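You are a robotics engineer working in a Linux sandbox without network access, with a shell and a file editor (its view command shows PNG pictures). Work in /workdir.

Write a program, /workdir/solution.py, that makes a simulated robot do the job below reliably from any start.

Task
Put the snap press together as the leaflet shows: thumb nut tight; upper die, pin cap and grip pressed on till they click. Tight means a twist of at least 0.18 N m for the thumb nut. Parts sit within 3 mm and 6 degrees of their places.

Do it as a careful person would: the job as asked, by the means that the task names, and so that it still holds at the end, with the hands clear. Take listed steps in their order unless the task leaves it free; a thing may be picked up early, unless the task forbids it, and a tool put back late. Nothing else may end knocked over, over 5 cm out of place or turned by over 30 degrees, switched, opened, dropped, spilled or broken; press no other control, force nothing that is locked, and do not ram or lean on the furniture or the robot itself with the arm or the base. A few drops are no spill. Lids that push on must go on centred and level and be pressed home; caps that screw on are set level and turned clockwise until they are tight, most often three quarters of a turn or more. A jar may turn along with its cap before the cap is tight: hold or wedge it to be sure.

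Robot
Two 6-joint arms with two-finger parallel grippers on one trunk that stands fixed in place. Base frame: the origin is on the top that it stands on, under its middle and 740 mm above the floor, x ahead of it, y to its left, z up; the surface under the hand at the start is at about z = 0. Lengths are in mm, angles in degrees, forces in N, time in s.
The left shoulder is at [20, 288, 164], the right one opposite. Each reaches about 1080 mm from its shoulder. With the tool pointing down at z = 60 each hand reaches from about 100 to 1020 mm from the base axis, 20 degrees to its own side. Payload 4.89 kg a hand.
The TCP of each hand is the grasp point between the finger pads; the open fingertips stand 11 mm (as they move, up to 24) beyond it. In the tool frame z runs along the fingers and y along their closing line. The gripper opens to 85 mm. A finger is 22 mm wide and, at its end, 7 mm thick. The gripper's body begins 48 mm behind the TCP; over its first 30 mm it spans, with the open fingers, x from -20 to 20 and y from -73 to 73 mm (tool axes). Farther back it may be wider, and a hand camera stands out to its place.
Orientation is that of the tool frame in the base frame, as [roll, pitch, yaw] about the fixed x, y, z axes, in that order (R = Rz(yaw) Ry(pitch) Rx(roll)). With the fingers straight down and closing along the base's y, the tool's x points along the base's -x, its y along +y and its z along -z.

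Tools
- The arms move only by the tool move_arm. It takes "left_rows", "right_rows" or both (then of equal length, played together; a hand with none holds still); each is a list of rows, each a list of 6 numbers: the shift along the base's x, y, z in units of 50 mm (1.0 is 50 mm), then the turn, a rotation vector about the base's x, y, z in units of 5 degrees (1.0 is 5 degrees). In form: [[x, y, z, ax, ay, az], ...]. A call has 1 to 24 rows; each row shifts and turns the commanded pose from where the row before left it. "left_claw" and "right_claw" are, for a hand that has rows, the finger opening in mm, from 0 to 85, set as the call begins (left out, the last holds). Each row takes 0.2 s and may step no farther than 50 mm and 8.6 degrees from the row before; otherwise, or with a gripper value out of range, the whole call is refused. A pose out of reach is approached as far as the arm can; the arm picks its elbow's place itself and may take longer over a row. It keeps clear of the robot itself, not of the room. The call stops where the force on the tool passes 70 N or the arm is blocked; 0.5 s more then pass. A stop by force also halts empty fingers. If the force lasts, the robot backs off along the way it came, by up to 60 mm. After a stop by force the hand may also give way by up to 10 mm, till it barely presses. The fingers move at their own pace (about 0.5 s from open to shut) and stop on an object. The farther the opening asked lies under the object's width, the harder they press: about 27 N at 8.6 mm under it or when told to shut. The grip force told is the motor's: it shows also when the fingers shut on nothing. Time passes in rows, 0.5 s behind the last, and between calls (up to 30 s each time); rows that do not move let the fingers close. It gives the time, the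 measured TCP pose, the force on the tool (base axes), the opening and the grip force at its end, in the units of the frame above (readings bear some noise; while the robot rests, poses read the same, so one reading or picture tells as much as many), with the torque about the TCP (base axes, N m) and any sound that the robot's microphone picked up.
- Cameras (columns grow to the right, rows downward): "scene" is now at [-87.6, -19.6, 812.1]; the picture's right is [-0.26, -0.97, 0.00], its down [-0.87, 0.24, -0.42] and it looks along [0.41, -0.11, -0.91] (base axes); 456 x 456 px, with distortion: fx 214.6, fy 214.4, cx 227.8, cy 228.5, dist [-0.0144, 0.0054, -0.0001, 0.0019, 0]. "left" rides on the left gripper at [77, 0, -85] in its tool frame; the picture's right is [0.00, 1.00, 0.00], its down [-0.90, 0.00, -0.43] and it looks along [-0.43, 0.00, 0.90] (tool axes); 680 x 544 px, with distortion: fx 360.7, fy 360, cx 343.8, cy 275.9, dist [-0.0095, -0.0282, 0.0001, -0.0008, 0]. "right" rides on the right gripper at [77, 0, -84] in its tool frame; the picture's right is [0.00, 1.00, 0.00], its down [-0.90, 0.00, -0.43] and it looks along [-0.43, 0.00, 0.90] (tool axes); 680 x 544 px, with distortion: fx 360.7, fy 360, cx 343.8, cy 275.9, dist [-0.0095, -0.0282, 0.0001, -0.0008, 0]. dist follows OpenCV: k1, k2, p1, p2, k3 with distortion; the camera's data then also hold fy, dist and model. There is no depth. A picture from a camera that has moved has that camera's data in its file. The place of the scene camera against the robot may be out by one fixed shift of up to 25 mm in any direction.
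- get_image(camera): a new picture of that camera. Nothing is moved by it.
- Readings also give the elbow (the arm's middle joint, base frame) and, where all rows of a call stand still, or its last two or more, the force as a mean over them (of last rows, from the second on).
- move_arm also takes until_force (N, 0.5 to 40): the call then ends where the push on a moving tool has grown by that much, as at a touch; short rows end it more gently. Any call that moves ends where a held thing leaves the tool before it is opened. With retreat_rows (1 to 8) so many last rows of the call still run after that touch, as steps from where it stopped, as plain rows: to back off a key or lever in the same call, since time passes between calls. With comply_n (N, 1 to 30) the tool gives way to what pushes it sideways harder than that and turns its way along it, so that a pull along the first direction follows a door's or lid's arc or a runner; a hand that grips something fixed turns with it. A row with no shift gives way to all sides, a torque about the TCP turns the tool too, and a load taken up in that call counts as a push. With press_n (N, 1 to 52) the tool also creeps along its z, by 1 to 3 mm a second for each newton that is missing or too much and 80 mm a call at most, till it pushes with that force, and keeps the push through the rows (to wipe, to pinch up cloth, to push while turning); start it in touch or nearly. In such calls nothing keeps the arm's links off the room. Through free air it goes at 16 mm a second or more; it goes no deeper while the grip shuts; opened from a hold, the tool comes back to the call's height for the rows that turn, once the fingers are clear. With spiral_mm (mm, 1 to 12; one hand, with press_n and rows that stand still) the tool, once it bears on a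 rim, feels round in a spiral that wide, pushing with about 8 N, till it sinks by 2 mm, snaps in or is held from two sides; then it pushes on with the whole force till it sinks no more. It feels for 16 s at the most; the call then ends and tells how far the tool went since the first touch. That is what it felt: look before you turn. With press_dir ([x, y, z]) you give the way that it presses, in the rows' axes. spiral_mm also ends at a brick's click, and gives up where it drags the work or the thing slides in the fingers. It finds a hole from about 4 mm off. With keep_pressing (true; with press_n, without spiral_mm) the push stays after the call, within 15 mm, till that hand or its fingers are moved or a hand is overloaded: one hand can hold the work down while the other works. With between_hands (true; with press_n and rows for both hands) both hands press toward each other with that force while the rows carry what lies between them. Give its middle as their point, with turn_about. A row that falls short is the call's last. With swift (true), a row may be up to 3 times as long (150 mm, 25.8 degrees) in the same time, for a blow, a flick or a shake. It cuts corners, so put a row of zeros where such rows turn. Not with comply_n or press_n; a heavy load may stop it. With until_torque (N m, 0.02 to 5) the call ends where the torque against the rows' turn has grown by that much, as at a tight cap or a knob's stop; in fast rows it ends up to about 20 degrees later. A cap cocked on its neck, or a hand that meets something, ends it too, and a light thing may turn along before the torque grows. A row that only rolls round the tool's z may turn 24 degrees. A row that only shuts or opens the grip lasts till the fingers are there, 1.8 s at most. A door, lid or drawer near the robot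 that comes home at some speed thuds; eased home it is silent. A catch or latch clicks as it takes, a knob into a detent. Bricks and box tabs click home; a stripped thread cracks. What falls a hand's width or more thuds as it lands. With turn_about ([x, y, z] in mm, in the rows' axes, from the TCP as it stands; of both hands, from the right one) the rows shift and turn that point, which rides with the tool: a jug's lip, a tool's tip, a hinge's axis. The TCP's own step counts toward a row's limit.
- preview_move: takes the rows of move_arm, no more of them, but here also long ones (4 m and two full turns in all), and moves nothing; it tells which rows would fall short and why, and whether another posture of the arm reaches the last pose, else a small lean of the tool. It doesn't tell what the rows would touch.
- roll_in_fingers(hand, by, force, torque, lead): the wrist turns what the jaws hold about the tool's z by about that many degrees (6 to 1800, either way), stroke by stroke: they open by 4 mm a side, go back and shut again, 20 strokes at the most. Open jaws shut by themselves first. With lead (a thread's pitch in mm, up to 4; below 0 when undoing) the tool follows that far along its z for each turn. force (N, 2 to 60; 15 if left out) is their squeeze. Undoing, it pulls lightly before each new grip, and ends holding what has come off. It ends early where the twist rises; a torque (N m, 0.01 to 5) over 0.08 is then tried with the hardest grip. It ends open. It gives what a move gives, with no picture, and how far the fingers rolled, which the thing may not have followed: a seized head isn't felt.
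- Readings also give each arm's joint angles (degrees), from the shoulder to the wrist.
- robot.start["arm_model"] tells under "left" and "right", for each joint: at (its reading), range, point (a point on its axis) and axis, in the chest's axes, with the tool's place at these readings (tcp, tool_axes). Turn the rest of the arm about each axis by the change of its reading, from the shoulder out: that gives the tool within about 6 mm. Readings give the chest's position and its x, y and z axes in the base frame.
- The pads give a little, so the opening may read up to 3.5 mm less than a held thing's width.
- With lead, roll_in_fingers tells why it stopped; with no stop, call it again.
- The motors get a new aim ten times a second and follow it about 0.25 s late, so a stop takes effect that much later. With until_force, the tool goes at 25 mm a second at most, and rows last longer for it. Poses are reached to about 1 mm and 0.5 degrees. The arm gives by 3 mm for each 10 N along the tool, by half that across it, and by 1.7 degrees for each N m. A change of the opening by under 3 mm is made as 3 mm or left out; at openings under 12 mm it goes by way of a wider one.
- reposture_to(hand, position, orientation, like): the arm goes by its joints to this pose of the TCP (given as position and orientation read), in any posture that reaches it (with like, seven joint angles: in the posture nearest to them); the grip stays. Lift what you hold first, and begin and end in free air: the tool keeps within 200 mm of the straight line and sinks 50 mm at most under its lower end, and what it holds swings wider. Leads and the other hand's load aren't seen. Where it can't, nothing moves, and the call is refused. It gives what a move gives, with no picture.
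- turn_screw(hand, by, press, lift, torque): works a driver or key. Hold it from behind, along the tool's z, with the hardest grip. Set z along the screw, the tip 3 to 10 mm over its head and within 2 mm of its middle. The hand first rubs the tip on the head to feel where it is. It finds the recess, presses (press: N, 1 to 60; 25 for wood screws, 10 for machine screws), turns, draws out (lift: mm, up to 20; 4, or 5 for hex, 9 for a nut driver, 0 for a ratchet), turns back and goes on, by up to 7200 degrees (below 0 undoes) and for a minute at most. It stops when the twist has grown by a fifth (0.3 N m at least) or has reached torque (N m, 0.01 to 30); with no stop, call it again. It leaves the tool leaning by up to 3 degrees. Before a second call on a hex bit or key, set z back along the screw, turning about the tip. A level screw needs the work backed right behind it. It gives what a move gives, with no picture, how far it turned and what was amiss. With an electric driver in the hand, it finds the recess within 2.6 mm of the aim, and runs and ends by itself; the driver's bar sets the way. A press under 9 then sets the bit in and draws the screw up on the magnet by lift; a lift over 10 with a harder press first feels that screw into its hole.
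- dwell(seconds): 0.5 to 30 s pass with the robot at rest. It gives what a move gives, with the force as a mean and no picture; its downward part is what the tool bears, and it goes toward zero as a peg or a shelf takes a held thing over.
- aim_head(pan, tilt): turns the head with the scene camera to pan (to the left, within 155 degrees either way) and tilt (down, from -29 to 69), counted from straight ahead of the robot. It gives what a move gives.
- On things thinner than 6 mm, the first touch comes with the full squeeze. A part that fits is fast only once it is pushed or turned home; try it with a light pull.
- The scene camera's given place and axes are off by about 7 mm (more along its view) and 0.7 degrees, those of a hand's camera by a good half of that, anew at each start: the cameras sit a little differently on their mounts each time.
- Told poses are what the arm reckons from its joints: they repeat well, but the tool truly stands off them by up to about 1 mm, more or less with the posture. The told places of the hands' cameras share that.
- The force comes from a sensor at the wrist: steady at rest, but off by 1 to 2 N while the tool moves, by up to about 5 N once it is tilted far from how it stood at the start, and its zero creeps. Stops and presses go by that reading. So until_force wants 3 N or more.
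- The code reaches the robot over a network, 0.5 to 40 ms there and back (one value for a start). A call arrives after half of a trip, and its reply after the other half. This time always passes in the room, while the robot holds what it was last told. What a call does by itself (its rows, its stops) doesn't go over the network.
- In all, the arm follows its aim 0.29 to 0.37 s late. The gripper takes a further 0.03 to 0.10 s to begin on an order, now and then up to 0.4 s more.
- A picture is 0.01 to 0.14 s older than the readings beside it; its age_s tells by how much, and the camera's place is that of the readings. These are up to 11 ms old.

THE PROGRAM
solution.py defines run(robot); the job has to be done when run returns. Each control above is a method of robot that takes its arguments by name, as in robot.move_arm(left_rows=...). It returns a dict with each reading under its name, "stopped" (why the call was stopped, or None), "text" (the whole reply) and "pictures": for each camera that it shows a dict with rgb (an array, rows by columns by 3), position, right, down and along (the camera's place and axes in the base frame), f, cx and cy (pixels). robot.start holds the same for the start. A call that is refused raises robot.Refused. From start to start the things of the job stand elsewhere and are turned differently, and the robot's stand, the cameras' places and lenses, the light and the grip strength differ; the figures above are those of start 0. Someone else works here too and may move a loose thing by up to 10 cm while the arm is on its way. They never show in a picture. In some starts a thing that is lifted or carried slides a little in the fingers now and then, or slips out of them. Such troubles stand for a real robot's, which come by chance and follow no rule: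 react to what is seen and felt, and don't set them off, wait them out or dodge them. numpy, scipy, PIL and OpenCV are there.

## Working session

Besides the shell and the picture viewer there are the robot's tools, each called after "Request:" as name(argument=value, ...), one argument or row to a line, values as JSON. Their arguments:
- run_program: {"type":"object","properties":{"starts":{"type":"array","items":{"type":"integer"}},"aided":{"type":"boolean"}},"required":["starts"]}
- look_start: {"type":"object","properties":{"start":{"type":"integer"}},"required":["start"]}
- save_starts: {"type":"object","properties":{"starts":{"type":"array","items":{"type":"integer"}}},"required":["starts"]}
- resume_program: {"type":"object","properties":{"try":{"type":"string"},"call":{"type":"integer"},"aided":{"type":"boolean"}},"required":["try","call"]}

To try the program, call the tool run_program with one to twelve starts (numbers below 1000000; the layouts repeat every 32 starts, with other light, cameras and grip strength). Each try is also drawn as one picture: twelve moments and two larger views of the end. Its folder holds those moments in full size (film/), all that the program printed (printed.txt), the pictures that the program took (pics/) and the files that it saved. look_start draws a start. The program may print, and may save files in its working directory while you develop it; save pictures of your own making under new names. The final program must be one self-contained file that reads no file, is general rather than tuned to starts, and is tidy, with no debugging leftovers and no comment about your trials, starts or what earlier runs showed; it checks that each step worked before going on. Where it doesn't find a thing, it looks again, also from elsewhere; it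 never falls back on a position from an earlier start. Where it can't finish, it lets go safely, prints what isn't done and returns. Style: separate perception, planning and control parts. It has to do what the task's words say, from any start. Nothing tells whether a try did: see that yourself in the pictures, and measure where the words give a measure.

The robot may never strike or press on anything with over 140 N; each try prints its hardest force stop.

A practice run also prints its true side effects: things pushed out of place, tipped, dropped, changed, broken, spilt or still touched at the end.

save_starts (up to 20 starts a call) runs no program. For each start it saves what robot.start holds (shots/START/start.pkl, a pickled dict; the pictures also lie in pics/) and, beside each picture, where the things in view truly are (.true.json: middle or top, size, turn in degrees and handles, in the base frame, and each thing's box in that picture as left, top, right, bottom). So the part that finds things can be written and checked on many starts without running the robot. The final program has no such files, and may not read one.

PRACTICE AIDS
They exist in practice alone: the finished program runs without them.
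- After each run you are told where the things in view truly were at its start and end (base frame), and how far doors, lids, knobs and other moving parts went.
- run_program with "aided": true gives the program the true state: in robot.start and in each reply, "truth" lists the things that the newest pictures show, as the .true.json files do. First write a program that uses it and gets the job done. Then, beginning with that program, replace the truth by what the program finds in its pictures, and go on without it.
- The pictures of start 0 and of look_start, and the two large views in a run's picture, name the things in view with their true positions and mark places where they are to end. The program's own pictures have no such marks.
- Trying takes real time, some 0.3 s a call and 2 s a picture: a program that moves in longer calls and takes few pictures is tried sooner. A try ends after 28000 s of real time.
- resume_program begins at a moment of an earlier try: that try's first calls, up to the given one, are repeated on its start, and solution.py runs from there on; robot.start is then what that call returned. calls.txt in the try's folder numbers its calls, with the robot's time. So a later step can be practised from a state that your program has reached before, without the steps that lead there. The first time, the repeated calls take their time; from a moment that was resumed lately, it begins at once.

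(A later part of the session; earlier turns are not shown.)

```bash
cd /workdir; cat src/e_control.py src/f_workshop.py
```

```text
# =============================================================================
# Control
# =============================================================================

def fits_a_row(a, b):
    return np.linalg.norm((b - a)[:3, 3]) < 46 and np.linalg.norm(rotation_vector(b @ inverse(a))) < 8.4


def drive(ways, claws=None, **options):
    """Runs hands through their poses, a row for each; tells whether a touch that was asked for ended it."""
    leader = next(iter(ways))
    for first in range(0, len(ways[leader]), 24):
        call = {hand.side + "_rows": hand.rows_through(poses[first:first + 24]) for hand, poses in ways.items()}
        call.update({hand.side + "_claw": float(np.clip(claw, 0, FULL_OPENING))
                     for hand, claw in (claws or {}).items() if claw is not None})
        reply = leader.robot.move_arm(**call, **options)
        leader.readings.update(reply)
        stop = reply["stopped"]
        for hand in ways:
            hand.clicks += any(sound in str(reply.get("heard")) for sound in ("click", "snap"))
            if stop or "press_n" in options:
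                hand.aim = hand.pose
        if stop and "left the tool" in stop:
            raise Trouble("the part has slipped out of the fingers")
        if stop and "asked" not in stop and "spiral_mm" not in options:
            raise Trouble(f"the {leader.side} arm {stop}")
        if stop:
            return True
    return False


class Hand:
    """One arm with its gripper and camera.

    aim is the pose that the arm is being told to keep; in contact it lies
    beyond the measured pose by as much as the arm gives.  load is the thing in
    the fingers, handle where they hold it, and held its pose in the tool frame.
    """

    def __init__(self, robot, side, readings):
        self.robot, self.side, self.readings = robot, side, readings
        self.camera = Camera()
        self.aim = self.pose
        self.load, self.handle, self.held = None, None, SAME
        self.clicks = 0

    @property
    def pose(self):
        pose = shift(*self.readings[self.side + "_position"])
        pose[:3, :3] = Rotation.from_euler("xyz", self.readings[self.side + "_orientation"], degrees=True).as_matrix()
        return pose

    @property
    def opening(self):
        return float(np.clip(self.readings[self.side + "_opening"], 0, FULL_OPENING + 1))

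    @property
    def force(self):
        return np.array(self.readings[self.side + "_contact_force"], float)

    @property
    def holds(self):
        """Whether the fingers are as far apart as their load is wide."""
        return abs(self.opening - self.handle.width) < 3.5

    def carrying(self, pose):
        """The tool pose that puts the load at this pose."""
        return pose @ inverse(self.held)

    def picture(self):
        self.rest(1)
        return self.robot.get_image(camera=self.side)["pictures"][self.side]

    def rows_through(self, poses):
        rows = []
        for pose in poses:
            rows.append([*(pose[:3, 3] - self.aim[:3, 3]) / 50, *rotation_vector(pose @ inverse(self.aim)) / 5])
            self.aim = pose
        return np.round(rows, 5).tolist()

    def play(self, poses, claw=None, **options):
        return drive({self: poses}, {self: claw}, **options)

    def line(self, goal, step=25.0, **options):
        """Moves straight to a pose, by so many mm a row."""
        count = max(np.linalg.norm(goal[:3, 3] - self.aim[:3, 3]) / step,
                    np.linalg.norm(rotation_vector(goal @ inverse(self.aim))) / min(7, 2 * step), 0.5)
        return self.play([between(self.aim, goal, share) for share in spread(0, 1, 1 / count)[1:]], **options)

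    def feel(self, goal, force=8):
        """Moves slowly to a pose; tells whether it met something on the way."""
        behind = self.force @ unit((goal - self.aim)[:3, 3])
        return self.line(goal, 5, until_force=force + float(np.clip(behind - 3, 0, 25)))

    def creep(self, goal):
        """Moves slowly to a pose, on a way that should be free."""
        if self.feel(goal):
            raise Trouble(f"the {self.side} hand touched something on its way")

    def relax(self):
        """Gives way to whatever the hand is pushing or pulling on."""
        for _ in range(4):
            self.aim = self.pose
            self.rest(3)
            if np.linalg.norm(self.force) < 10:
                return
            self.line(shift(*5 * unit(self.force)) @ self.pose, 3)

    def rest(self, rows=2, claw=None):
        """Stands still, so that the fingers finish moving and the force is a mean."""
        self.play([self.aim] * rows, claw)

    def strays(self, by):
        """Whether the measured pose is off the aim by more than so many mm or degrees."""
        error = inverse(self.aim) @ self.pose
        return max(np.linalg.norm(error[:3, 3]), np.linalg.norm(rotation_vector(error))) > by

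    def settle(self, goal):
        """In free air: brings the measured pose to a goal.

        The arm doesn't follow very small steps, so it comes anew from a little way off.
        """
        for _ in range(3):
            if np.allclose(self.aim, goal) and not self.strays(0.5):
                break
            if self.strays(0.5):
                self.aim = between(self.aim, self.pose, 1 if self.strays(1.2) else 0.6)
            self.play([between(self.aim, goal, 0.5) @ shift(0, 0, -1.5), goal @ shift(0, 0, -1.5), goal, goal])

    def grip(self):
        """Shuts the fingers and waits till they have stopped."""
        self.rest(1, claw=0)
        for _ in range(3):
            if self.readings[self.side + "_grip_force"] > 15:
                break
            self.rest(2)

    def follow(self, postures, claw=None):
        """Travels through postures that were planned from where the arm stands."""
        if self.strays(1.2):
            self.aim = self.pose
        poses = [self.aim]
        for a, b in zip(postures, postures[1:]):
            for count in range(1, 200) if np.any(a != b) else ():
                leg = [arm_chain(self.side, a + (b - a) * step / count)[0] for step in range(1, count + 1)]
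                if all(map(fits_a_row, poses[-1:] + leg, leg)):
                    poses += leg + leg[-1:]
                    break
        self.play(poses[1:-1] or poses, claw)


# =============================================================================
# The job
# =============================================================================

FOUND, SURE = 0.42, 0.55
PRESS_SHARPNESS = 0.3
LEAFLET_ZONE = Box((455, 800), (-700, 400), (0, 290)).solid
UNSEEN = LEAFLET_ZONE + Box((120, 460), (-700, 700), (0, 110)).solid


class Workshop:
    """What is known of the bench, and the two hands that look at it and move over it."""

    def __init__(self, robot):
        readings = dict(robot.start)
        self.hands = {side: Hand(robot, side, readings) for side in SIDES}
        self.things = {}
        self.mounted = []
        self.clutter = UNSEEN

    @property
    def known(self):
        for hand in self.hands.values():
            if hand.load:
                hand.load.pose = hand.pose @ hand.held
        return list(self.things.values())

    @property
    def press(self):
        return self.things["press"]

    @property
    def boards(self):
        return [self.things[name] for name in ("small board", "lever board") if name in self.things]

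    @property
    def loose(self):
        return [thing for thing in self.known if thing.name in PARTS and thing.name not in self.mounted]

    @property
    def bench_ends(self):
        return BENCH_ENDS.solids.moved(shift(0, self.press.pose[1, 3], 0))

    def move_press(self, pose):
        """Notes a new pose of the press, and with it of all that is mounted on it."""
        move = pose @ inverse(self.press.pose)
        for name in ["press", "press board", *self.mounted]:
            self.things[name].pose = move @ self.things[name].pose

    def next_part(self):
        return next((name for name in PARTS if name not in self.mounted), None)

    def other(self, hand):
        return next(other for other in self.hands.values() if other is not hand)

    def nearest_hand(self, point):
        return self.hands["left" if point[1] > self.press.pose[1, 3] else "right"]

    def obstacles(self, *without):
        return ROOM.solids + self.clutter + solids_of(thing for thing in self.known if thing not in without)

    def lasting_obstacles(self, hand, *without):
        """What is in a hand's way even when the other one has made room."""
        other = self.other(hand)
        return self.obstacles(*without) + arm_solids(other.side, self.parking(other), FULL_OPENING)

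    def stopovers(self, thing):
        return stopovers(thing, self.press, self.boards, self.obstacles(thing))

    def space(self, hand, opening=None):
        other = self.other(hand)
        obstacles = self.obstacles(hand.load) + arm_solids(other.side, other.pose, other.opening)
        load = placed(hand.held, hand.load.model.balls) if hand.load else Shape.balls
        return Space(hand.side, obstacles, hand.opening if opening is None else opening, load=load)

    # --- Moving

    def withdraw(self, hand):
        """Takes a hand straight out into free air; where it meets something, it goes back and tries another way."""
        start = hand.pose
        out = self.space(hand).way_out(start)
        if out is start:
            return
        for goal in (out, shift(0, 0, 20) @ start @ shift(0, 0, -30), start @ shift(0, 0, -30), shift(0, 0, 30) @ start):
            if goal is not None:
                hand.aim = hand.pose
                if not hand.feel(goal):
                    return
                hand.line(start, 5)
        raise Trouble(f"the {hand.side} hand is caught")

    def parking(self, hand):
        """The tool pose at which a hand is out of the other one's way."""
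        return shift(500, self.press.pose[1, 3] + 430 * SIDES[hand.side], 400) @ leaning(180, 0)

    def park(self, hand):
        self.travel(hand, self.parking(hand), give_way=False)

    def travel(self, hand, goal, claw=None, give_way=True):
        """Takes a hand to a pose, or to the free air straight before it; the other hand may have to give way."""
        self.withdraw(hand)
        other, opening, route = self.other(hand), hand.opening if claw is None else claw, None
        beside = Space(hand.side, arm_solids(other.side, other.pose, other.opening), opening)
        end, joints = self.space(hand, opening).way_out(goal), arm_joints(hand.side, goal, LIMP)
        if end is not None and joints is not None and beside.gap(joints) > 4:
            route = self.space(hand, max(hand.opening, opening)).route(hand.pose, end)
        if route is not None:
            hand.follow(route, claw)
        elif give_way:
            self.park(other)
            self.travel(hand, goal, claw, give_way=False)
        else:
            raise Trouble(f"the {hand.side} arm finds no free way")

    # --- Looking

    def look(self, hand):
        picture = hand.picture()
        grippers = [Thing(each.side, hand_model(round(each.opening), each is not hand), each.pose)
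                    for each in self.hands.values()]
        return View(picture, hand.camera, grippers, Thing("pads", pad_model(hand.opening), hand.pose))

    def look_from(self, hand, choices, keep_off=Solids()):
        """A view from the first of these tool poses that the hand can get to, in a list."""
        space = self.space(hand, FULL_OPENING)
        for pose in itertools.islice(filter(Space(hand.side, space.obstacles + keep_off, FULL_OPENING).admits,
                                            choices), 4):
            route = space.route(hand.pose, pose)
            if route is not None:
                hand.follow(route, FULL_OPENING)
                return [self.look(hand)]
        return []

    def look_towards(self, hand, target, distance, heading, tilt):
        """A view of a place from about this distance and direction, in a list."""
        self.withdraw(hand)
        changes = sorted(itertools.product((0, 40), (0, -15, 15, -30, 30), (0, -10, 10)), key=np.linalg.norm)
        return self.look_from(hand, (viewpoint(target, *np.add((distance, heading, tilt), change))
                                     for change in changes))

    def look_at(self, hand, thing, eyes=(), distances=(170, 230), tilts=(40, 25), keep_off=Solids()):
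        """The view of a thing that adds most to those from these places, in a list."""
        self.withdraw(hand)
        other = self.other(hand)
        blockers = (solids_of(each for each in self.known if each.name != thing.name).grown(-1) + self.clutter
                    + arm_solids(other.side, other.pose, other.opening))
        return self.look_from(hand, viewpoints(hand.side, hand.pose, thing, blockers, eyes, distances, tilts), keep_off)

    def sweep(self, hand):
        """Views of the hand's half of the bench."""
        side = SIDES[hand.side]
        target = self.press.pose[:3, 3] + (0, 280 * side, 10)
        self.park(self.other(hand))
        return self.look_towards(hand, target, 330, 0, 30) + self.look_towards(hand, target, 330, 90 * side, 25)

    def circle(self, hand):
        """Views of the press from three sides."""
        target = self.press.pose[:3, 3] + 100 * UP
        return [view for distance, heading, tilt in ((270, 20, 20), (250, 80, 50), (250, 140, 35))
                for view in self.look_towards(hand, target, distance, -heading * SIDES[hand.side], tilt)]

    def add(self, name, model, views, region, upright_only=False, merit=FOUND):
        """Searches views for a thing, and keeps it if it is found."""
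        results = search(Thing(name, model, SAME), views, self.known, region, upright_only)
        if results and results[0][0] > merit:
            self.things[name] = results[0][1]
        return name in self.things

    def find_press(self):
        views = []
        for ahead, aside, tilt in ((330, 240, 0), (300, 170, 15), (380, 280, 0)):
            for side, hand in self.hands.items():
                views += self.look_towards(hand, (ahead, aside * SIDES[side], 0), 440, 0, tilt)
            if self.add("press", PRESS, views, ((200, 480), (-300, 300), (PRESS.centre[2],) * 2), True):
                self.things["press board"] = Thing("press board", PRESS_BOARD, self.press.pose)
                return views
        raise Trouble("the press is not to be seen")

    def survey(self):
        """Finds the press, learns how the cameras sit, and takes stock of the bench."""
        self.things, self.clutter = {}, UNSEEN
        for hand in self.hands.values():
            hand.aim = hand.pose
            hand.line(shift(0, 0, 350 - hand.pose[2, 3]) @ hand.pose, 40)
        views, close = self.find_press(), []
        self.clutter += self.bench_ends
        for hand in self.hands.values():
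            views += self.sweep(hand)
            close += self.circle(hand)
        calibrate(self.press, close, self.known)
        self.things["press board"].pose = self.press.pose
        for view in views:
            view.refresh()
        self.take_stock(views + close)

    def look_round(self):
        """Looks anew at the press and the bench."""
        views, close = [], []
        for hand in self.hands.values():
            views += self.sweep(hand)
            close += self.circle(hand)
        self.track_press(close, self.hands["right"])
        self.take_stock(views + close)

    def take_stock(self, views):
        """Finds the leaflet, the boards, the loose parts and what else is in the way."""
        middle = self.press.pose[1, 3]
        at_home = [name for name in HOMES
                   if name not in self.mounted and (name not in self.things or self.is_at_home(self.things[name]))]
        for name, model, ahead in (("leaflet", LEAFLET, (450, 650)), ("small board", SMALL_BOARD, (220, 460)),
                                   ("lever board", LEVER_BOARD, (220, 460))):
            self.add(name, model, views, (ahead, (middle - 420, middle + 420), (model.centre[2],) * 2), True, 0.55)
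        self.things.update({name: Thing(name, MODELS[name], home) for name in at_home for home in self.homes(name)})
        for name in sorted(PARTS, key=lambda name: (MODELS[name].colour == "wire", -MODELS[name].radius)):
            if name not in self.mounted and not (name in at_home and name in self.things):
                self.add(name, MODELS[name], views, ((150, 490), (middle - 500, middle + 450), (8, 44)), merit=0.3)
        self.clutter = self.bench_ends + heaps(views, self.known)
        if "leaflet" not in self.things:
            self.clutter += LEAFLET_ZONE

    def track_press(self, views, hand):
        """Corrects the pose of the press as the arm of the first view reckons; if it is gone, this hand seeks it."""
        press = self.press.at(shift(*self.press.pose[:2, 3], 0) @ turn(0, 0, rotation_vector(self.press.pose)[2]))
        seen = sightings(press, views, self.known)
        fit(seen, [(press, (3, 3, 0.7, 0.1, 0.1, 1.5))] + [(view, BETWEEN_ARMS) for view in views[1:]],
            (10, 6, 4, 3, 2))
        if sharpness(seen) > PRESS_SHARPNESS:
            self.move_press(press.pose)
            return
        x, y, z = press.centre
        views = [view for heading in (0, -60 * SIDES[hand.side])
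                 for view in self.look_towards(hand, (x, y, z), 400, heading, 25)]
        others = [thing for thing in self.known if thing.name not in ("press board", *self.mounted)]
        for merit, found in search(press, views, others, ((x - 130, x + 130), (y - 130, y + 130), (z, z)), True)[:1]:
            if merit > FOUND:
                self.move_press(found.pose)
        raise Trouble("the press has been moved")

    def check_press(self):
        """Has a free hand make sure, from well away, that the press is where it is thought to be."""
        for hand in self.hands.values():
            if not hand.load and (views := self.look_at(hand, self.press, distances=(300, 360), tilts=(35, 20))):
                self.track_press(views, hand)
                return

    def guesses(self, name, views):
        """Yields places to look for a part at: where it was, round about in these views, then anywhere."""
        thing, middle = Thing(name, MODELS[name], SAME), self.press.pose[1, 3]
        if name in self.things:
            thing = self.things.pop(name)
            yield thing
            x, y, _ = thing.centre
            around = (x - 130, x + 130), (y - 130, y + 130), (8, 44)
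            yield from candidates(search(thing, views, self.known, around), 1)
        first = self.nearest_hand(thing.centre)
        views = []
        for hand in (first, self.other(first)):
            views += self.sweep(hand) + self.circle(hand)
            everywhere = (0, 720), (middle - 640, middle + 640), (8, 44)
            certain = [other for other in self.known if other not in self.loose or self.is_at_home(other)]
            yield from candidates(search(thing, views, certain, everywhere), 3)

    def homes(self, name):
        """The pose of a part on its board, in a list, if it has a place there."""
        board, home = HOMES.get(name, (None, None))
        return [self.things[board].pose @ home] if board in self.things else []

    def is_at_home(self, thing):
        return any(thing.is_near(home, 7, 10) for home in self.homes(thing.name))

    def rivals(self, thing):
        """The other loose parts that are believed to be where this one is."""
        return [other for other in self.loose if np.linalg.norm(other.centre - thing.centre) < 12]

    def finds(self, name):
        """Yields (merit, thing, views) for what looks like a part from close by; stops when one is sure."""
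        seen = []
        for guess in self.guesses(name, seen):
            for again in (False, True):
                views = self.close_ups(guess)
                seen += views
                if len(views) < 2:
                    break
                region = [(middle - reach, middle + reach) for middle, reach in zip(guess.centre, (20, 20, 12))]
                known = [other for other in self.known if other not in self.rivals(guess)]
                merit, guess = search(guess, views, known, region, tried=[guess.pose, *self.homes(name)])[0]
                if merit < 0.3:
                    break
                yield merit, guess, views
                if merit > (FOUND if self.is_at_home(guess) or (again and guess.model.is_round) else SURE):
                    return

    def locate(self, name):
        """Finds a loose part afresh; gives the views that show it."""
        for merit, thing, views in by_score(self.finds(name), 1):
            if merit > FOUND:
                for rival in self.rivals(thing):
                    del self.things[rival.name]
                self.things[name] = thing
                self.clutter = self.clutter.without(thing.balls, 15)
                return views
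        raise Trouble(f"the {name} is not to be found")

    def close_ups(self, guess):
        """Two views of where a part is thought to be; they also correct the pose of the board that it is on."""
        self.things[guess.name], views = guess, []
        first = self.nearest_hand(guess.centre)
        for hand in (first, first, self.other(first), self.other(first)):
            if len(views) < 2:
                views += self.look_at(hand, guess, [view.eye for view in views],
                                      (170, 230) if guess.model.radius < 50 else (210, 260))
        for board in self.boards:
            if np.linalg.norm(board.centre - guess.centre) < board.model.radius + 30:
                fit(sightings(board, views, self.known), [(board, (1, 1, 0, 0, 0, 0.5))])
        del self.things[guess.name]
        return views
```

```bash
cd /workdir; cat src/g_job.py
```

```text
ATTEMPTS = 9
SEEN_WELL = 0.3
SEAT_PLAY = 3.5


class Assembly:
    """The steps of the leaflet.

    stance is the tool pose that was last tried.  When a step keeps failing,
    the room that the camera took there is shunned, so that the plan changes.
    """

    def __init__(self, shop):
        self.shop = shop
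        self.clicked = set()
        self.stance, self.shunned = SAME, Solids()

    # --- Places

    def braces(self, helper, name, place, obstacles):
        back, point = BACKS[name]
        return braces(helper.side, carry(self.shop.things[back].pose, point), -place.way, obstacles)

    def place_of(self, name):
        """Where a part is to be let go; for the nut that is the start of the thread."""
        shop, part = self.shop, PARTS[name]
        seat = part.seat @ shift(0, 0, THREAD_LENGTH * (name == "thumb nut"))
        place = Place(shop.things[part.host], seat, seat[:3, 2] * part.lead)
        if name not in BACKS:
            return place
        return replace(place, helpers={
            shop.other(helper).side: arm_solids(helper.side, brace, 0).moved(SAME, -14)
            for helper in shop.hands.values()
            for brace in itertools.islice(self.braces(helper, name, place, shop.obstacles()), 1)})

    def obstacles(self, hand, thing):
        return self.shop.lasting_obstacles(hand, thing) + self.shunned

    def suited(self, hand, place):
        """A place as turned to suit the way the load is held, or None if there is no such turn."""
        obstacles = self.obstacles(hand, hand.load).moved(SAME, 1)
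        setting = plan_seat(hand.load.name, hand.side, hand.handle, hand.held, place, obstacles)
        return setting and setting[1]

    def next_move(self, thing, place):
        shop = self.shop
        near = shop.nearest_hand(thing.centre)
        obstacles = {hand.side: self.obstacles(hand, thing) for hand in (near, shop.other(near))}
        if move := plan_move(thing, place, shop.stopovers(thing), obstacles):
            return move
        if not len(self.shunned.rows):
            raise Trouble(f"there is no way to take the {thing.name}")
        self.shunned = Solids()
        return self.next_move(thing, place)

    def sits(self, name, place):
        thing = self.shop.things[name]
        if name == "thumb nut" and thing.is_near(place.pose @ shift(0, 0, -THREAD_LENGTH * 0.7), 3, 6):
            return True
        return thing.is_near(place.pose, 3, 6) and (name not in BACKS or name in self.clicked)

    # --- Taking parts and letting them go

    def pick(self, hand, thing, handle, grasp, views, lift):
        shop = self.shop
        self.stance = thing.pose @ grasp
        shop.travel(hand, thing.pose @ grasp, handle.width + PICK_PLAY)
        for _ in range(2):
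            views.append(shop.look(hand))
            if not follow_up(thing, views, shop.known):
                raise Trouble(f"the {thing.name} has been moved")
            hand.creep(thing.pose @ grasp)
            hand.settle(thing.pose @ grasp)
        hand.grip()
        hand.load, hand.handle = thing, handle
        hand.held = as_gripped(thing.model, handle, inverse(hand.pose) @ thing.pose)
        if not hand.holds or hand.feel(shift(*lift) @ hand.pose, 12):
            self.release(hand)
            raise Trouble(f"the {thing.name} didn't come with the fingers")

    def release(self, hand):
        thing = hand.load
        thing.pose = hand.pose @ hand.held
        hand.load = None
        hand.rest(1, claw=max(hand.opening, hand.handle.width) + RELEASE_PLAY)
        self.shop.withdraw(hand)

    def lay_down(self, hand, spots=()):
        """Puts the load down at the first of these places, or of any others, that suits the way it is held."""
        spots = itertools.chain(spots, self.shop.stopovers(hand.load))
        for spot in filter(None, (self.suited(hand, spot) for spot in spots)):
            self.stance = hand.carrying(spot.poised)
            self.shop.travel(hand, hand.carrying(spot.poised))
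            self.slide(hand, spot, 4)
            self.release(hand)
            return
        raise Trouble(f"there is no room to lay the {hand.load.name} down")

    def fetch(self, name, place):
        """Gives a hand that holds a part in a way that suits its place, or None if the part sits there already."""
        shop = self.shop
        for _ in range(5):
            for hand in shop.hands.values():
                if hand.load and hand.load.name == name and self.suited(hand, place):
                    return hand
                if hand.load:
                    self.lay_down(hand)
            views, thing = shop.locate(name), shop.things[name]
            if name == "return spring" and thing.pose[2, 2] < -0.3:
                thing.pose = thing.about_centre(turn(180, 0, 0)).pose
            if self.sits(name, place):
                return None
            side, handle, grasp, goal = self.next_move(thing, place)
            self.pick(shop.hands[side], thing, handle, grasp, views, place.way_back(thing))
            if goal is not place:
                self.lay_down(shop.hands[side], [goal])
        raise Trouble(f"the {name} can't be taken in a way that suits its place")

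    # --- Lining up

    def gauge(self, hand, host, views):
        """Measures how the load sits in the fingers, and where its host is."""
        shop, thing, known = self.shop, hand.load, self.shop.known
        shop.track_press(views, shop.other(hand))
        pinch = hand.pose @ shift(0, 0, fingertip(hand.opening) - 8)
        thing.pose = slid(thing, pinch, views, known)
        seen = sightings(shop.press, views, known) + sightings(thing, views, known)
        freedoms = [(thing, IN_FINGERS, pinch)] + [(view, BETWEEN_ARMS) for view in views[1:]]
        if host is not shop.press:
            seen += sightings(host, views, known)
            freedoms.append((host, (0.7, 0.7, 0.7, 1, 1, 0 if host.model.is_round else 1)))
        fit(seen, freedoms, (6, 4, 3, 2, 2))
        if sharpness(sightings(thing, views, known)) > SEEN_WELL:
            hand.held = inverse(hand.pose) @ thing.pose

    def measure(self, hand, place):
        """Has both hands look at the load by its place."""
        shop, thing = self.shop, hand.load
        views = [shop.look(hand)]
        at_seat = arm_solids(hand.side, hand.carrying(place.pose), hand.opening + RELEASE_PLAY)
        eyes = [thing.centre + hand.pose[:3, :3] @ way for way in ((1, 0, 0), (1, 0, 1), (0, 0, 1), (1, 0, -1))]
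        for _ in range(2):
            views += shop.look_at(shop.other(hand), thing, eyes, (170, 210, 260), (75, 60, 45, 30), at_seat)
            eyes = [views[-1].eye]
        self.gauge(hand, place.host, views)

    def line_up(self, hand, place):
        """Brings the load before its place and measures it there; gives the place as turned to suit the grasp."""
        for _ in range(3):
            turned = self.suited(hand, place)
            if turned is None:
                break
            self.stance = hand.carrying(turned.poised)
            self.shop.travel(hand, hand.carrying(turned.poised))
            if hand.feel(hand.carrying(turned.poised)):
                hand.line(shift(*-8 * turned.way) @ hand.pose, 4)
            self.measure(hand, turned)
            if hand.load.at(hand.pose @ hand.held).is_near(turned.poised, 5, 5):
                hand.settle(hand.carrying(turned.poised))
                return turned
        raise Trouble(f"the {hand.load.name} can't be lined up as it is held")

    # --- Putting parts in

    def depth_left(self, hand, place):
        return (place.pose - hand.pose @ hand.held)[:3, 3] @ place.way

    def slide(self, hand, place, force=6):
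        """Moves the load along its way in till it meets something; gives how far it is from the seat."""
        hand.line(shift(*2.5 * place.way) @ hand.carrying(place.pose), 2.5, until_force=force)
        return self.depth_left(hand, place)

    def back_off(self, hand, place):
        """Draws the load back the way it went in; tells whether it came."""
        hand.aim = start = hand.pose
        stuck = hand.feel(shift(*(self.depth_left(hand, place) - np.linalg.norm(place.entry)) * place.way) @ start)
        if stuck:
            hand.line(start, 5)
        return not stuck

    def insert(self, hand, place):
        """Slides the load up to its seat; where it catches, it feels round for the way in."""
        short = 2.5 if hand.load.name == "return spring" else SEAT_PLAY
        for _ in range(4):
            caught = self.slide(hand, place)
            if caught < short:
                return
            hand.play([hand.aim] * 2, press_n=8, press_dir=place.way.tolist(), spiral_mm=3)
            left = self.depth_left(hand, place)
            if left > caught - 1.2:
                break
            place = place.at(shift(*left * place.way) @ hand.pose @ hand.held)
        raise Trouble(f"the {hand.load.name} doesn't go in")

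    def insert_lever(self, hand, place):
        """Lowers the lever into the fork; where it catches on a cheek, it tries a little to the side."""
        for aside in (0, 0.9, -0.9, 1.8, -1.8):
            tried = place.at(place.pose @ shift(aside, 0, 0))
            hand.settle(hand.carrying(tried.poised))
            if self.slide(hand, tried) < SEAT_PLAY:
                return
        raise Trouble("the press lever doesn't go in")

    def brace(self, hand, place):
        """Sets the other hand's shut fingertips behind what takes this one's load."""
        shop, helper = self.shop, self.shop.other(hand)
        obstacles = shop.space(helper).obstacles + arm_solids(hand.side, hand.carrying(place.pose), hand.opening)
        brace = next(self.braces(helper, hand.load.name, place, obstacles), None)
        if brace is None:
            raise Trouble(f"there is no room for both hands at the {hand.load.name}")
        poised = hand.aim
        helper.rest(1, claw=0)
        shop.travel(helper, brace)
        helper.creep(brace)
        if not np.allclose(hand.aim, poised):
            shop.travel(hand, poised, give_way=False)
            hand.creep(poised)
        if not helper.line(shift(*-(BRACE_LEAD + 5) * place.way) @ brace, 1.5, until_force=3):
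            raise Trouble(f"the {helper.side} hand has missed the {BACKS[hand.load.name][0]}")

    def press_home(self, hand, place):
        """Pushes the load on against the other hand till it clicks."""
        self.brace(hand, place)
        helper, way = self.shop.other(hand), place.way
        stay, free, clicks = helper.pose, hand.force, hand.clicks
        self.insert(hand, place)
        while hand.clicks == clicks and (free - hand.force) @ way < 36 and self.depth_left(hand, place) > -5:
            yielded = (helper.pose - stay)[:3, 3] @ way
            drive({hand: [shift(*way) @ hand.aim] * 3, helper: [shift(*-(0.5 + yielded) * way) @ helper.aim] * 3})
        if hand.clicks > clicks:
            self.clicked.add(hand.load.name)
        drive({hand: [hand.pose] * 2, helper: [shift(*share * way) @ stay for share in (0, 3)]})
        if hand.load.name not in self.clicked:
            raise Trouble(f"the {hand.load.name} doesn't click")

    def inspect(self, name, pose):
        """Makes sure, from two sides, that a part which was let go has this pose."""
        shop, thing = self.shop, self.shop.things[name]
        views = [shop.look(hand) for hand in shop.hands.values()]
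        for hand in (*shop.hands.values(), *shop.hands.values(), None):
            freedoms = [(thing, (2, 2, 2, 1.5, 1.5, 0 if thing.model.is_round else 1.5))]
            fit(sightings(thing, views, shop.known) + sightings(shop.press, views, shop.known),
                freedoms + [(view, BETWEEN_ARMS) for view in views], (6, 4, 3, 2))
            sights = [view.eye - thing.centre for view in views
                      if sharpness(sightings(thing, [view], shop.known)) > SEEN_WELL]
            if any(20 < angle_between(*pair) < 160 for pair in itertools.combinations(sights, 2)):
                if thing.is_near(pose, 3, 6):
                    return
                break
            if hand:
                views += shop.look_at(hand, thing, [view.eye for view in views], tilts=(70, 50, 30))
        raise Trouble(f"the {name} doesn't sit at its place")

    def mount(self, name):
        """Puts a part on the press."""
        place = self.place_of(name)
        hand = self.fetch(name, place)
        if hand is None:
            return
        place = self.line_up(hand, place)
        put_in = self.press_home if name in BACKS else self.insert_lever if name == "press lever" else self.insert
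        try:
            put_in(hand, place)
        except Trouble:
            if name in self.clicked or not hand.holds or not self.back_off(hand, place):
                self.release(hand)
            raise
        self.release(hand)
        self.shop.withdraw(self.shop.other(hand))
        self.inspect(name, place.pose)

    # --- The thumb nut

    def stroke(self, hand, poses, twist):
        """Turns the nut through these poses and goes back.

        Gives the angle after which the twist was reached (infinite if it wasn't),
        and how far aside the nut seems to be from where it was taken to be.
        """
        free = hand.force
        hand.grip()
        if abs(hand.opening - KNURL.width) > 3.5:
            hand.rest(1, claw=KNURL.width + RELEASE_PLAY)
            raise Trouble("the fingers missed the thumb nut")
        push = hand.force - free
        reached = hand.play(poses[1:], until_torque=twist)
        push += hand.force
        hand.rest(1, claw=KNURL.width + RELEASE_PLAY)
        push -= hand.force
        got_to = np.argmin([angle_between(pose[:3, 1], hand.pose[:3, 1]) for pose in poses])
        hand.play(poses[got_to::-1])
        angle = got_to * angle_between(poses[0][:3, 1], poses[1][:3, 1])
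        return angle if reached else math.inf, push * (0.06, 0.06, 0)

    def tighten(self, name):
        """Screws the nut down till it resists from the start of a stroke, then firmly home."""
        shop = self.shop
        nut, seat = shop.things[name], shop.press.pose @ PARTS[name].seat
        hand, poses = max(((hand, plan_stroke(hand.side, seat, shop.lasting_obstacles(hand, nut)))
                           for hand in shop.hands.values()), key=lambda plan: len(plan[1]))
        shop.travel(hand, poses[0], KNURL.width + RELEASE_PLAY)
        hand.creep(poses[0])
        resisted = 0
        for _ in range(3200 // (STROKE_STEP * (len(poses) - 1))):
            angle, aside = self.stroke(hand, poses, 0.24)
            poses = [shift(*aside) @ pose for pose in poses]
            hand.play(poses[:1])
            resisted = resisted + 1 if angle < 40 else 0
            slow = [between(a, b, share / 4) for a, b in zip(poses[:6], poses[1:]) for share in range(4)]
            if resisted and self.stroke(hand, slow, 0.42)[0] < math.inf or resisted == 4:
                nut.pose = seat
                shop.withdraw(hand)
                self.inspect(name, seat)
                return
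        raise Trouble(f"the {name} doesn't get tight")

    # --- The whole

    def recover(self):
        """Brings both hands into free air; they open on what they have lost or what holds fast."""
        for hand in self.shop.hands.values():
            hand.relax()
            if hand.load and not (hand.holds and attempt(self.shop.withdraw, hand)):
                self.release(hand)
            self.shop.withdraw(hand)

    def empty_hands(self):
        self.recover()
        for hand in self.shop.hands.values():
            if hand.load:
                self.lay_down(hand)

    def review(self):
        """Takes a fresh look at the bench, and strikes the last parts off the list if they no longer sit."""
        shop = self.shop
        self.empty_hands()
        shop.look_round()
        for name in shop.mounted[::-1]:
            try:
                self.inspect(name, shop.things[name].pose)
                return
            except Trouble:
                shop.mounted.remove(name)

    def step(self, name, failures):
        """Does a step of the leaflet that has failed so many times before."""
        if failures:
            self.recover()
            self.shop.check_press()
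        if failures < 2:
            self.shunned = Solids()
        else:
            self.shunned += Box((70, 110), (-22, 22), (-125, -80), frame=self.stance).solid
        self.mount(name)
        if name == "thumb nut":
            self.tighten(name)
        self.shop.mounted.append(name)

    def assemble(self):
        """Follows the leaflet till it is done or a step keeps failing."""
        failures = collections.Counter()
        for name in iter(self.shop.next_part, None):
            if failures[name] == ATTEMPTS:
                return
            if not attempt(self.step, name, failures[name]):
                failures[name] += 1
                if failures[name] in (3, 6):
                    attempt(self.review)

    def stand_clear(self):
        """Puts down what is still held, and takes the hands away from the press."""
        attempt(self.empty_hands)
        for hand in self.shop.hands.values():
            attempt(self.shop.park, hand)


def attempt(action, *arguments):
    """Tells whether an action went through; if not, prints why."""
    try:
        action(*arguments)
        return True
    except Exception as trouble:
        print(f"Trouble: {trouble}.")
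        return False


def run(robot):
    shop = Workshop(robot)
    job = Assembly(shop)
    if any(attempt(shop.survey) for _ in range(3)):
        job.assemble()
        job.stand_clear()
    left = [name for name in PARTS if name not in shop.mounted]
    print("Not done: " + ", ".join(left) + "." if left else "The snap press is put together.")
```

```bash
cd /workdir; cat dev/wrap.py dev/lib.py dev/s/full.py dev/ed.py dev/build.py dev/sum.sh dev/seg.sh
```

```text
# ---------------------------------------------------------------- dev wrapper
import pickle, base64, zlib, time, traceback, re
from PIL import Image
np.set_printoptions(precision=2, suppress=True, linewidth=200)
def dsc(P): return f'h{math.degrees(math.atan2(P[1,2],P[0,2])):.0f} t{angle_between(P[:3,2],-UP):.0f} cam{"up" if P[2,0]>=0 else "dn"}'
def six(p): return np.r_[p[:3,3],rotation_vector(p)]
class Proxy:
    def __init__(s, robot, n=0):
        s._r=robot; s.n=n; s.start=robot.start; s.Refused=robot.Refused; s.verbose=False; s.truth={}; s.t=robot.start.get('t',0); s.shots=[]
        s.truth.update({t['name']:t for t in robot.start.get('truth') or []})
    def __getattr__(s, k):
        f=getattr(s._r,k)
        def call(**a):
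            r=f(**a); s.n+=1; s.t=r.get('t',s.t); s.last=r
            s.truth.update({t['name']:t for t in r.get('truth') or []})
            known={'t','text','stopped','pictures','truth','chest position','chest axes','head pan, tilt'}
            extra={q:v for q,v in r.items() if q not in known and not q.startswith(('left','right','stopped in'))}
            if k!='get_image' and (s.verbose or 'spiral_mm' in a or r['stopped'] or extra or 'click' in r['text'] or 'thud' in r['text']):
                o={q:v for q,v in a.items() if not q.endswith('rows')}
                msg=' '.join(f"{d[0]}:p{np.array(r[d+'_position'])} F{np.array(r[d+'_contact_force'])} T{np.array(r[d+'_wrist_torque'])} o{r[d+'_opening']} g{r[d+'_grip_force']}" for d in('left','right') if d+'_rows' in a or a.get('hand')==d)
                log(f'   [{k}] {o} {msg} stop={(r["stopped"] or '').replace('the force on the tool changed by as much as was asked; the commanded pose now lies on the row','ASKED').replace("'s line, as far along as the tool got",'')} {extra or ""}')
                if s.verbose==2: log(r['text'])
                elif 'spiral_mm' in a: log('   ',[l for l in r['text'].splitlines() if ':' not in l[:22] or 'spiral' in l or 'felt' in l])
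            return r
        return call
PX=None; TILES=[]; SHOTS=[]
LOG=[]
def log(*a): LOG.append(f'#{PX.n} t{PX.t:.0f} '+' '.join(map(str,a)))
def tile(v,things,others=None,size=300,pad=14,label='',focus=None):
    others=others or Solids(); P=[]
    for t in things: P.append(v.outline(t,Solids.union([others]+[o.solids for o in things if o is not t]))[1])
    uv=np.vstack(P); f=v.project(carry(focus.pose,np.vstack(focus.model.hulls))) if focus else uv
    if not len(f): return np.zeros((size,size,3),np.uint8)
    c=(f.min(0)+f.max(0))/2; S=size/((f.max(0)-f.min(0)).max()+2*pad)
    M=np.array([[S,0,size/2-S*c[0]],[0,S,size/2-S*c[1]]])
    im=cv2.warpAffine((255*np.clip(v.image,0,1)**.75).astype(np.uint8),M,(size,size),flags=cv2.INTER_CUBIC)
    for q in uv:
        x,y=np.round(M[:,:2]@q+M[:,2]).astype(int)
        if 0<x<size and 0<y<size: im[y-1:y+1,x-1:x+1]=(255,0,255)
    cv2.putText(im,label,(3,14),0,.45,(0,255,255)); return im
def flush_tiles():
    for k in range(0,len(TILES),24):
        ims=TILES[k:k+24]
        while len(ims)%6: ims.append(np.zeros_like(ims[0]))
        Image.fromarray(np.vstack([np.hstack(ims[i:i+6]) for i in range(0,len(ims),6)])).save(f'tiles{k//24}.jpg',quality=88)
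    pickle.dump(SHOTS,open('shots.pkl','wb'))
TN={'press':'press frame','small board':'small parts board','leaflet':'press leaflet'}
def against(t):
    q=PX.truth.get(TN.get(t.name,t.name))
    s=f'{t.name} c{t.centre} ax{t.pose[:3,2]}'
    return s+(f' err{t.centre-q["centre"]} tilt {q["tilt"]}' if q else '')
def state_of(job):
    s=job.shop
    return dict(things={n:t.pose for n,t in s.things.items()},clutter=s.clutter.rows.astype(np.float32),job={k:v for k,v in vars(job).items() if k not in('shop','shunned')},shunned=job.shunned.rows,
      shop={k:v for k,v in vars(s).items() if k not in('things','clutter','hands')},
      hands={d:dict(cam=h.camera.pose,cast=h.camera.cast,aim=h.aim,held=h.held,handle=h.load and PARTS[h.load.name].handles.index(h.handle),load=h.load and h.load.name) for d,h in s.hands.items()},n=PX.n)
ALL=lambda:{**MODELS,'press':PRESS,'press board':PRESS_BOARD,'small board':SMALL_BOARD,'lever board':LEVER_BOARD,'leaflet':LEAFLET}
def restore(job,st):
    s=job.shop; s.things={n:Thing(n,ALL()[n],p) for n,p in st['things'].items()}; s.clutter=Solids(st['clutter']); vars(job).update(st['job']); vars(s).update(st['shop'])
    for d,h in s.hands.items():
        q=st['hands'][d]; h.camera.pose=q['cam']; h.camera.cast=q['cast']; h.aim=q['aim']; h.held=q['held']; h.load=s.things.get(q['load'])
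        if h.load: h.handle=PARTS[h.load.name].handles[q.get('handle') or 0]
    s.mounted=[n for n in s.mounted if n in PARTS]; job.shunned=Solids(st.get('shunned',()))
    PX.n=CALL or st['n']
def mark(label=''):
    pickle.dump(state_of(JOB),open(f'state{PX.n}.pkl','wb')); log('== state',label)
def patch(cls,name,after=None,before=None):
    f=getattr(cls,name)
    def g(self,*a,**k):
        if before: before(self,*a,**k)
        t0=time.process_time(); r=f(self,*a,**k)
        if after: after(self,r,time.process_time()-t0,*a,**k)
        return r
    setattr(cls,name,g)
def _pic(h,r,dt): h._pic=r
patch(Hand,'picture',_pic)
def _look(s,v,dt,h):
    v.n=PX.n; v.side=h.side
    SHOTS.append(dict(n=PX.n,side=h.side,picture={k:x for k,x in h._pic.items() if k!='rgb'},hands={d:(q.pose,q.opening) for d,q in s.hands.items()},cam=h.camera.pose,cast=h.camera.cast,
        things={t.name:t.pose for t in s.known},truth=PX.last.get('truth'),load={d:q.load and q.load.name for d,q in s.hands.items()}))
patch(Workshop,'look',_look)
def show(views,things,label,focus=None,pad=14):
    for v in views: TILES.append(tile(v,things,solids_of(t for t in JOB.shop.known if t not in things),label=f'{v.n}{v.side[0]} {label}',focus=focus or things[0],pad=pad))
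_search=search
def search(thing,views,*a,**k):
    t0=time.process_time(); R=_search(thing,views,*a,**k)
    if R: log(f'  search {R[0][0]:.2f} {against(R[0][1])} {time.process_time()-t0:.0f}s')
    else: log('  search nothing',thing.name)
    return R
_plan=plan_move
def plan_move(thing,place,spots,ob):
    t0=time.process_time(); r=_plan(thing,place,spots,ob)
    if r is None: log(f'  plan none {time.process_time()-t0:.0f}s')
    else:
        side,h,g,goal=r; tip=carry(inverse(h.frame)@g,(0,0,24))
        log(f'  plan {side} w{h.width} to {"seat" if goal is place else goal.host.name+str(goal.pose[:3,3])} tip r{np.hypot(*tip[:2]):.1f} h{tip[2]:.1f} pick {dsc(thing.pose@g)} {time.process_time()-t0:.0f}s')
    return r
_cal=calibrate
def calibrate(press,views,known):
    m=_cal(press,views,known); log(f'  calib {m:.2f}',against(press),*[six(c.pose) for c in dict.fromkeys(v.camera for v in views)]); return m
_fu=follow_up
def follow_up(thing,views,known):
    c=thing.centre; r=_fu(thing,views,known); m=sharpness(sightings(thing,views[-1:],known)); log(f'  follow {m:.2f} d{thing.centre-c}',against(thing)); show(views[-1:],[thing],f'follow {m:.2f}'); return r
def retry(f,*a):
    for k in range(3):
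        try: return f(*a)
        except Trouble as e: log('TROUBLE',e)
    raise Trouble('gave up')
def _loc(s,views,dt,name): show(views,[s.things[name]],name)
patch(Workshop,'locate',_loc)
def _tp(s,r,dt,views,hand): log('  press',[round(float(sharpness(sightings(s.press,[v],s.known))),2) for v in views],six(s.press.pose),(PX.truth.get('press frame') or {}).get('centre'))
patch(Workshop,'track_press',_tp)
def _g0(s,h,host,views): s._held=h.held
def _g(s,m,dt,h,host,views):
    m=sharpness(sightings(h.load,views,s.shop.known))
    d=h.held@shift(*h.load.model.centre); e=s._held@shift(*h.load.model.centre); del s._held
    log(f'  gauge {m:.2f} {dsc(h.pose)} views {len(views)} d{d[:3,3]-e[:3,3]} r{rotation_vector(d@inverse(e))} slack',*[six(v.pose)[:3] for v in views],against(h.load),'| host',six(inverse(s.shop.press.pose)@host.pose)[:3])
    show(views,list(dict.fromkeys([h.load,host,s.shop.press])),f'{h.load.name} {m:.2f}',pad=40)
patch(Assembly,'gauge',_g,_g0)
patch(Assembly,'pick',lambda s,r,dt,h,t,*a:(log(f'  picked {t.name} opening {h.opening} cpu {dt:.0f}s'),mark('picked '+t.name)))
patch(Assembly,'slide',lambda s,r,dt,h,pl,*a,**k:log(f'  slide left {r:.2f} F{h.force} off',np.r_[(h.pose@h.held-pl.pose)[:3,3],rotation_vector(h.pose@h.held@inverse(pl.pose))]))
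_inspect=Assembly.inspect
def _in(s,name,pose):
    views=[]; old=Workshop.look
    def look(w,h): views.append(old(w,h)); return views[-1]
    Workshop.look=look
    try: _inspect(s,name,pose)
    finally:
        Workshop.look=old; t=s.shop.things[name]; m=[round(float(sharpness(sightings(t,[v],s.shop.known))),2) for v in views]
        log(f'  inspect {m} off {t.centre-t.at(pose).centre}',against(t)); show(views,[t],f'insp',pad=25)
Assembly.inspect=_in
def attempt(action,*a):
    try: action(*a)
    except Trouble as e:
        log('TROUBLE',*[x for x in a[:1] if isinstance(x,str)],':',e,'@',[x.name for x in traceback.extract_tb(e.__traceback__) if x.name not in('g','attempt')],*[f'{d[0]}:{h.pose[:3,3]} {dsc(h.pose)} o{h.opening} F{h.force}' for d,h in JOB.shop.hands.items()]); mark('trouble'); FAILS.append(e)
        if len(FAILS)>=MAXFAIL: raise
        return False
    except Exception as e: log('BUG',*a[:1],traceback.format_exc()[-900:]); mark('bug'); raise
    if action.__name__=='step':
        log('DONE',a[0]); mark(a[0]+' done')
        if a[0]==LAST: raise Trouble('enough')
    return True
FAILS=[]; MAXFAIL=8; LAST=None
def _st(s,r,dt,h,poses,tw):
    if r[0]<999 or tw>.3:
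        h.robot.get_image(camera=h.side); q=PX.truth.get('thumb nut') or {}; log(f'  stroke {tw} reached {r[0]} aside {r[1]} nut',q.get('yaw'),q.get('centre'))
patch(Assembly,'stroke',_st)
_slid=slid
def slid(thing,pinch,views,known):
    t0=time.process_time(); r=_slid(thing,pinch,views,known); dt=time.process_time()-t0
    if dt>1.5: log(f'  slid search {dt:.0f}s',six(inverse(pinch)@r@inverse(thing.pose)@pinch))
    return r
def verdict():
    P=PX.truth.get('press frame')
    if not P: return
    want={'edge guide':(-5,5,41),'thumb nut':(-70,5,42.3),'lower die':(0,-35,43.7),'guide bushing':(0,-35,120.6),'return spring':(0,-35,147),'ram':(0,-35,125),'upper die':(0,-35,78),'press lever':(0,-39.5,192),'pivot pin':(-2,30.5,180),'pin cap':(23,30.5,180),'lever grip':(0,-114,199)}
    F=shift(*P['centre'][:2],0)@turn(0,0,P['yaw']+90)
    log('VERDICT press',P['centre'],P['yaw'],{n[-5:]:round(float(np.linalg.norm(carry(F,w)-PX.truth[n]['centre'])),1) for n,w in want.items() if n in PX.truth})
def run(robot):
    global PX,JOB
    PX=Proxy(robot); JOB=Assembly(Workshop(PX))
    if STATE: restore(JOB,pickle.loads(zlib.decompress(base64.b64decode(STATE))))
    try: script(JOB,JOB.shop)
    except Exception as e: log(traceback.format_exc()[-900:]); print(repr(e))
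    finally: log('end'); flush_tiles(); open('log.txt','w').write('\n'.join(LOG)+'\n')
import glob,sys,time,pickle,re,os
sys.path.insert(0,'/workdir/dev')
_src=''.join(open(f).read() for f in sorted(glob.glob('/workdir/src/[a-z]_*.py')))
open('/tmp/all.py','w').write(_src)
exec(compile(_src,'/tmp/all.py','exec'))
from data import *
from PIL import Image
np.set_printoptions(precision=2,suppress=True,linewidth=160)
ALL={**MODELS,'press':PRESS,'press board':PRESS_BOARD,'small board':SMALL_BOARD,'lever board':LEVER_BOARD,'leaflet':LEAFLET}
def mkviews(d):
    cams={'left':Camera(),'right':Camera()}; V={}
    for n,e in d.items():
        v=View(e['picture'],cams[e['side']],[Thing('hand',hand_model(round(e['opening']),False),e['pose'])],Thing('pads',pad_model(e['opening']),e['pose'])); v.tool=e['pose']; v.name=n; v.opening=e['opening']; V[n]=v
    return cams,V
def rundir(k): return glob.glob(f'/workdir/runs/{k}*')[0]
class Run:
    """shots of a dev run: view(n) and things(n)"""
    def __init__(s,k):
        s.dir=rundir(k); s.shots={e['n']:e for e in pickle.load(open(s.dir+'/shots.pkl','rb'))}
        s.cams={}
        for e in s.shots.values():
            c=s.cams.setdefault(e['side'],Camera()); c.pose=e['cam']; c.cast=e['cast']
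        import json
        s.files={}; fs=sorted(glob.glob(s.dir+'/pics/*.png'),key=lambda f:int(os.path.basename(f).split('_')[0]))
        pos={f:np.array(json.load(open(f[:-4]+'.json'))['position']) for f in fs}; last=-1
        for n,e in sorted(s.shots.items()):
            for k in range(last+1,len(fs)):
                if e['side'] in os.path.basename(fs[k]) and np.abs(pos[fs[k]]-e['picture']['position']).max()<.06 and not os.path.basename(fs[k]).startswith('000'): s.files[n]=fs[k]; last=k; break
    def view(s,n):
        e=s.shots[n]; pic=dict(e['picture'],rgb=np.array(Image.open(s.files[n]).convert('RGB')))
        p,o=e['hands'][e['side']]
        v=View(pic,s.cams[e['side']],[Thing(d,hand_model(round(q[1]),d!=e['side']),q[0]) for d,q in e['hands'].items()],Thing('pads',pad_model(o),p)); v.n=n; v.side=e['side']; v.tool=p; return v
    def things(s,n): return {k:Thing(k,ALL[k],p) for k,p in s.shots[n]['things'].items()}
    def truth(s,n): return {t['name']:t for t in s.shots[n]['truth'] or []}
def six(p): return np.r_[p[:3,3],rotation_vector(p)]
def tile(v,things,others=None,size=300,pad=10,label='',focus=None):
    others=others or Solids(); P=[]
    for t in things: P.append(v.outline(t,Solids.union([others]+[o.solids for o in things if o is not t]))[1])
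    uv=np.vstack(P); f=v.project(carry(focus.pose,np.vstack(focus.model.hulls))) if focus else uv
    if not len(f): return np.zeros((size,size,3),np.uint8)
    c=(f.min(0)+f.max(0))/2; S=size/((f.max(0)-f.min(0)).max()+2*pad)
    M=np.array([[S,0,size/2-S*c[0]],[0,S,size/2-S*c[1]]])
    im=cv2.warpAffine((255*np.clip(v.image,0,1)**.75).astype(np.uint8),M,(size,size),flags=cv2.INTER_CUBIC)
    for q in uv:
        x,y=np.round(M[:,:2]@q+M[:,2]).astype(int)
        if 0<x<size and 0<y<size: im[y-1:y+1,x-1:x+1]=(255,0,255)
    cv2.putText(im,label,(3,14),0,.45,(0,255,255)); return im
def sheet(ims,out,cols):
    ims=list(ims)
    while len(ims)%cols: ims.append(np.zeros_like(ims[0]))
    Image.fromarray(np.vstack([np.hstack(ims[i:i+cols]) for i in range(0,len(ims),cols)])).save(out)
def dsc(P): return f'h{math.degrees(math.atan2(P[1,2],P[0,2])):.0f} t{angle_between(P[:3,2],-UP):.0f} cam{"up" if P[2,0]>=0 else "dn"}'
class FakeHand:
    def __init__(s,side,pose,opening): s.side,s.pose,s.opening,s.load,s.held=side,pose,opening,None,SAME
    def carrying(s,p): return p@inverse(s.held)
def shop_of(path,openings=(85,85)):
    st=pickle.load(open(path,'rb')); s=Workshop.__new__(Workshop)
    s.things={n:Thing(n,ALL[n],p) for n,p in st['things'].items()}; s.clutter=Solids(st['clutter']); vars(s).update(st['shop'])
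    s.hands={}
    for (d,q),o in zip(st['hands'].items(),openings):
        h=s.hands[d]=FakeHand(d,q['aim'],o); h.held=q['held']; h.load=s.things.get(q['load'])
        if h.load: h.handle=PARTS[h.load.name].handles[q.get('handle') or 0]; h.opening=h.handle.width
    s.mounted=[n for n in s.mounted if n in PARTS]
    j=Assembly(s); vars(j).update(st['job']); return j,s
def tune(build,params,name,pose,V,known,free=(2,2,0,0,0,0),steps=(.6,.3,.15),rounds=2):
    """coordinate search of model dims on mean fit residual"""
    def score(p):
        t=Thing(name,build(*p),pose)
        for v in V: v.pose=SAME; v.refresh()
        seen=sightings(t,V,known); fit(seen,[(t,free)]+[(v,(.3,.3,.3,.05,.05,.05)) for v in V],(3,2,2))
        tot=n=0
        for v,_,o in seen:
            _,px,nr=v.outline(t,o)
            if len(px)>3:
                off,q=v.match(t,px,nr,2.5); tot+=(q*np.exp(-(off/.7)**2)).sum(); n+=len(px)
        return tot/n,t
    p=list(params); best,t=score(p)
    for st in steps:
        for k in list(range(len(p)))*rounds:
            for sg in(1,-1):
                q=list(p); q[k]+=sg*st; s,u=score(q)
                if s>best: best,p,t=s,q,u; break
    print(name,np.round(p,2),round(best,3),six(t.pose)); return t
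def script(job,shop):
    if 'press' not in shop.things: shop.survey(); mark('survey')
    else: job.recover()
    try: job.assemble(); job.stand_clear()
    finally: log('MOUNTED',len(shop.mounted)); job.shop.hands['left'].robot.get_image(camera='scene'); verdict()
import re
def sub(f,old,new,count=1):
    s=open(f).read(); assert old in s,(f,old[:60]); open(f,'w').write(s.replace(old,new,count))
def cut(f,a,b,new):
    s=open(f).read(); i=s.index(a); j=s.index(b,i+1) if b else len(s); open(f,'w').write(s[:i]+new+s[j:])
A,B,C,D,E,F,G=(f'/workdir/src/{n}.py' for n in('a_geometry','b_models','c_perception','d_planning','e_control','f_workshop','g_job'))
W='/workdir/dev/wrap.py'
"""build.py final | build.py SCRIPT [statefile]"""
import sys,glob,base64,zlib,re
src=''.join(open(f).read() for f in sorted(glob.glob('/workdir/src/[a-z]_*.py')))
if sys.argv[1]!='final':
    st=base64.b64encode(zlib.compress(open(sys.argv[2],'rb').read(),9)).decode() if len(sys.argv)>2 else ''
    src+=open('/workdir/dev/wrap.py').read()+'\n'+open(sys.argv[1]).read()+f'\nSTATE={st!r}\nCALL={sys.argv[3] if len(sys.argv)>3 else None}\n'
compile(src,'solution.py','exec'); open('/workdir/solution.py','w').write(src); print(len(src.splitlines()),'lines')
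#!/bin/bash
# sum.sh RUN [starts...] : troubles and verdicts of runs
n=$(printf %03d $((10#$1))); shift
if [ $# -gt 0 ]; then L=$(for s in "$@"; do echo /workdir/runs/${n}_start$s; done); else L=$(ls -d /workdir/runs/${n}_*); fi
for d in $L; do echo "== $(basename $d) grip $(grep -o ' g[0-9.]* ' $d/log.txt | sort | uniq -c | sort -rn | head -1 | awk '{print $2}')"
grep -E "TROUBLE|BUG|VERDICT|MOUNTED|Error|Refused|heard': '[^s]|slid search|spiral_mm" $d/log.txt | sed -E "s/\{'press_n.*spiral_mm': 3\}/SPIRAL/" | cut -c1-${W:-220}; done
#!/bin/bash
# seg.sh RUN START FROM TO
awk -v a=$3 -v b=$4 '/^#[0-9]+ /{n=substr($1,2)+0} n>=a && n<=b' /workdir/runs/$(printf %03d $((10#$1)))_start$2/log.txt | sed -E "s/; the commanded pose is now the measured one//; s/ +/ /g" | cut -c1-${W:-260}
```

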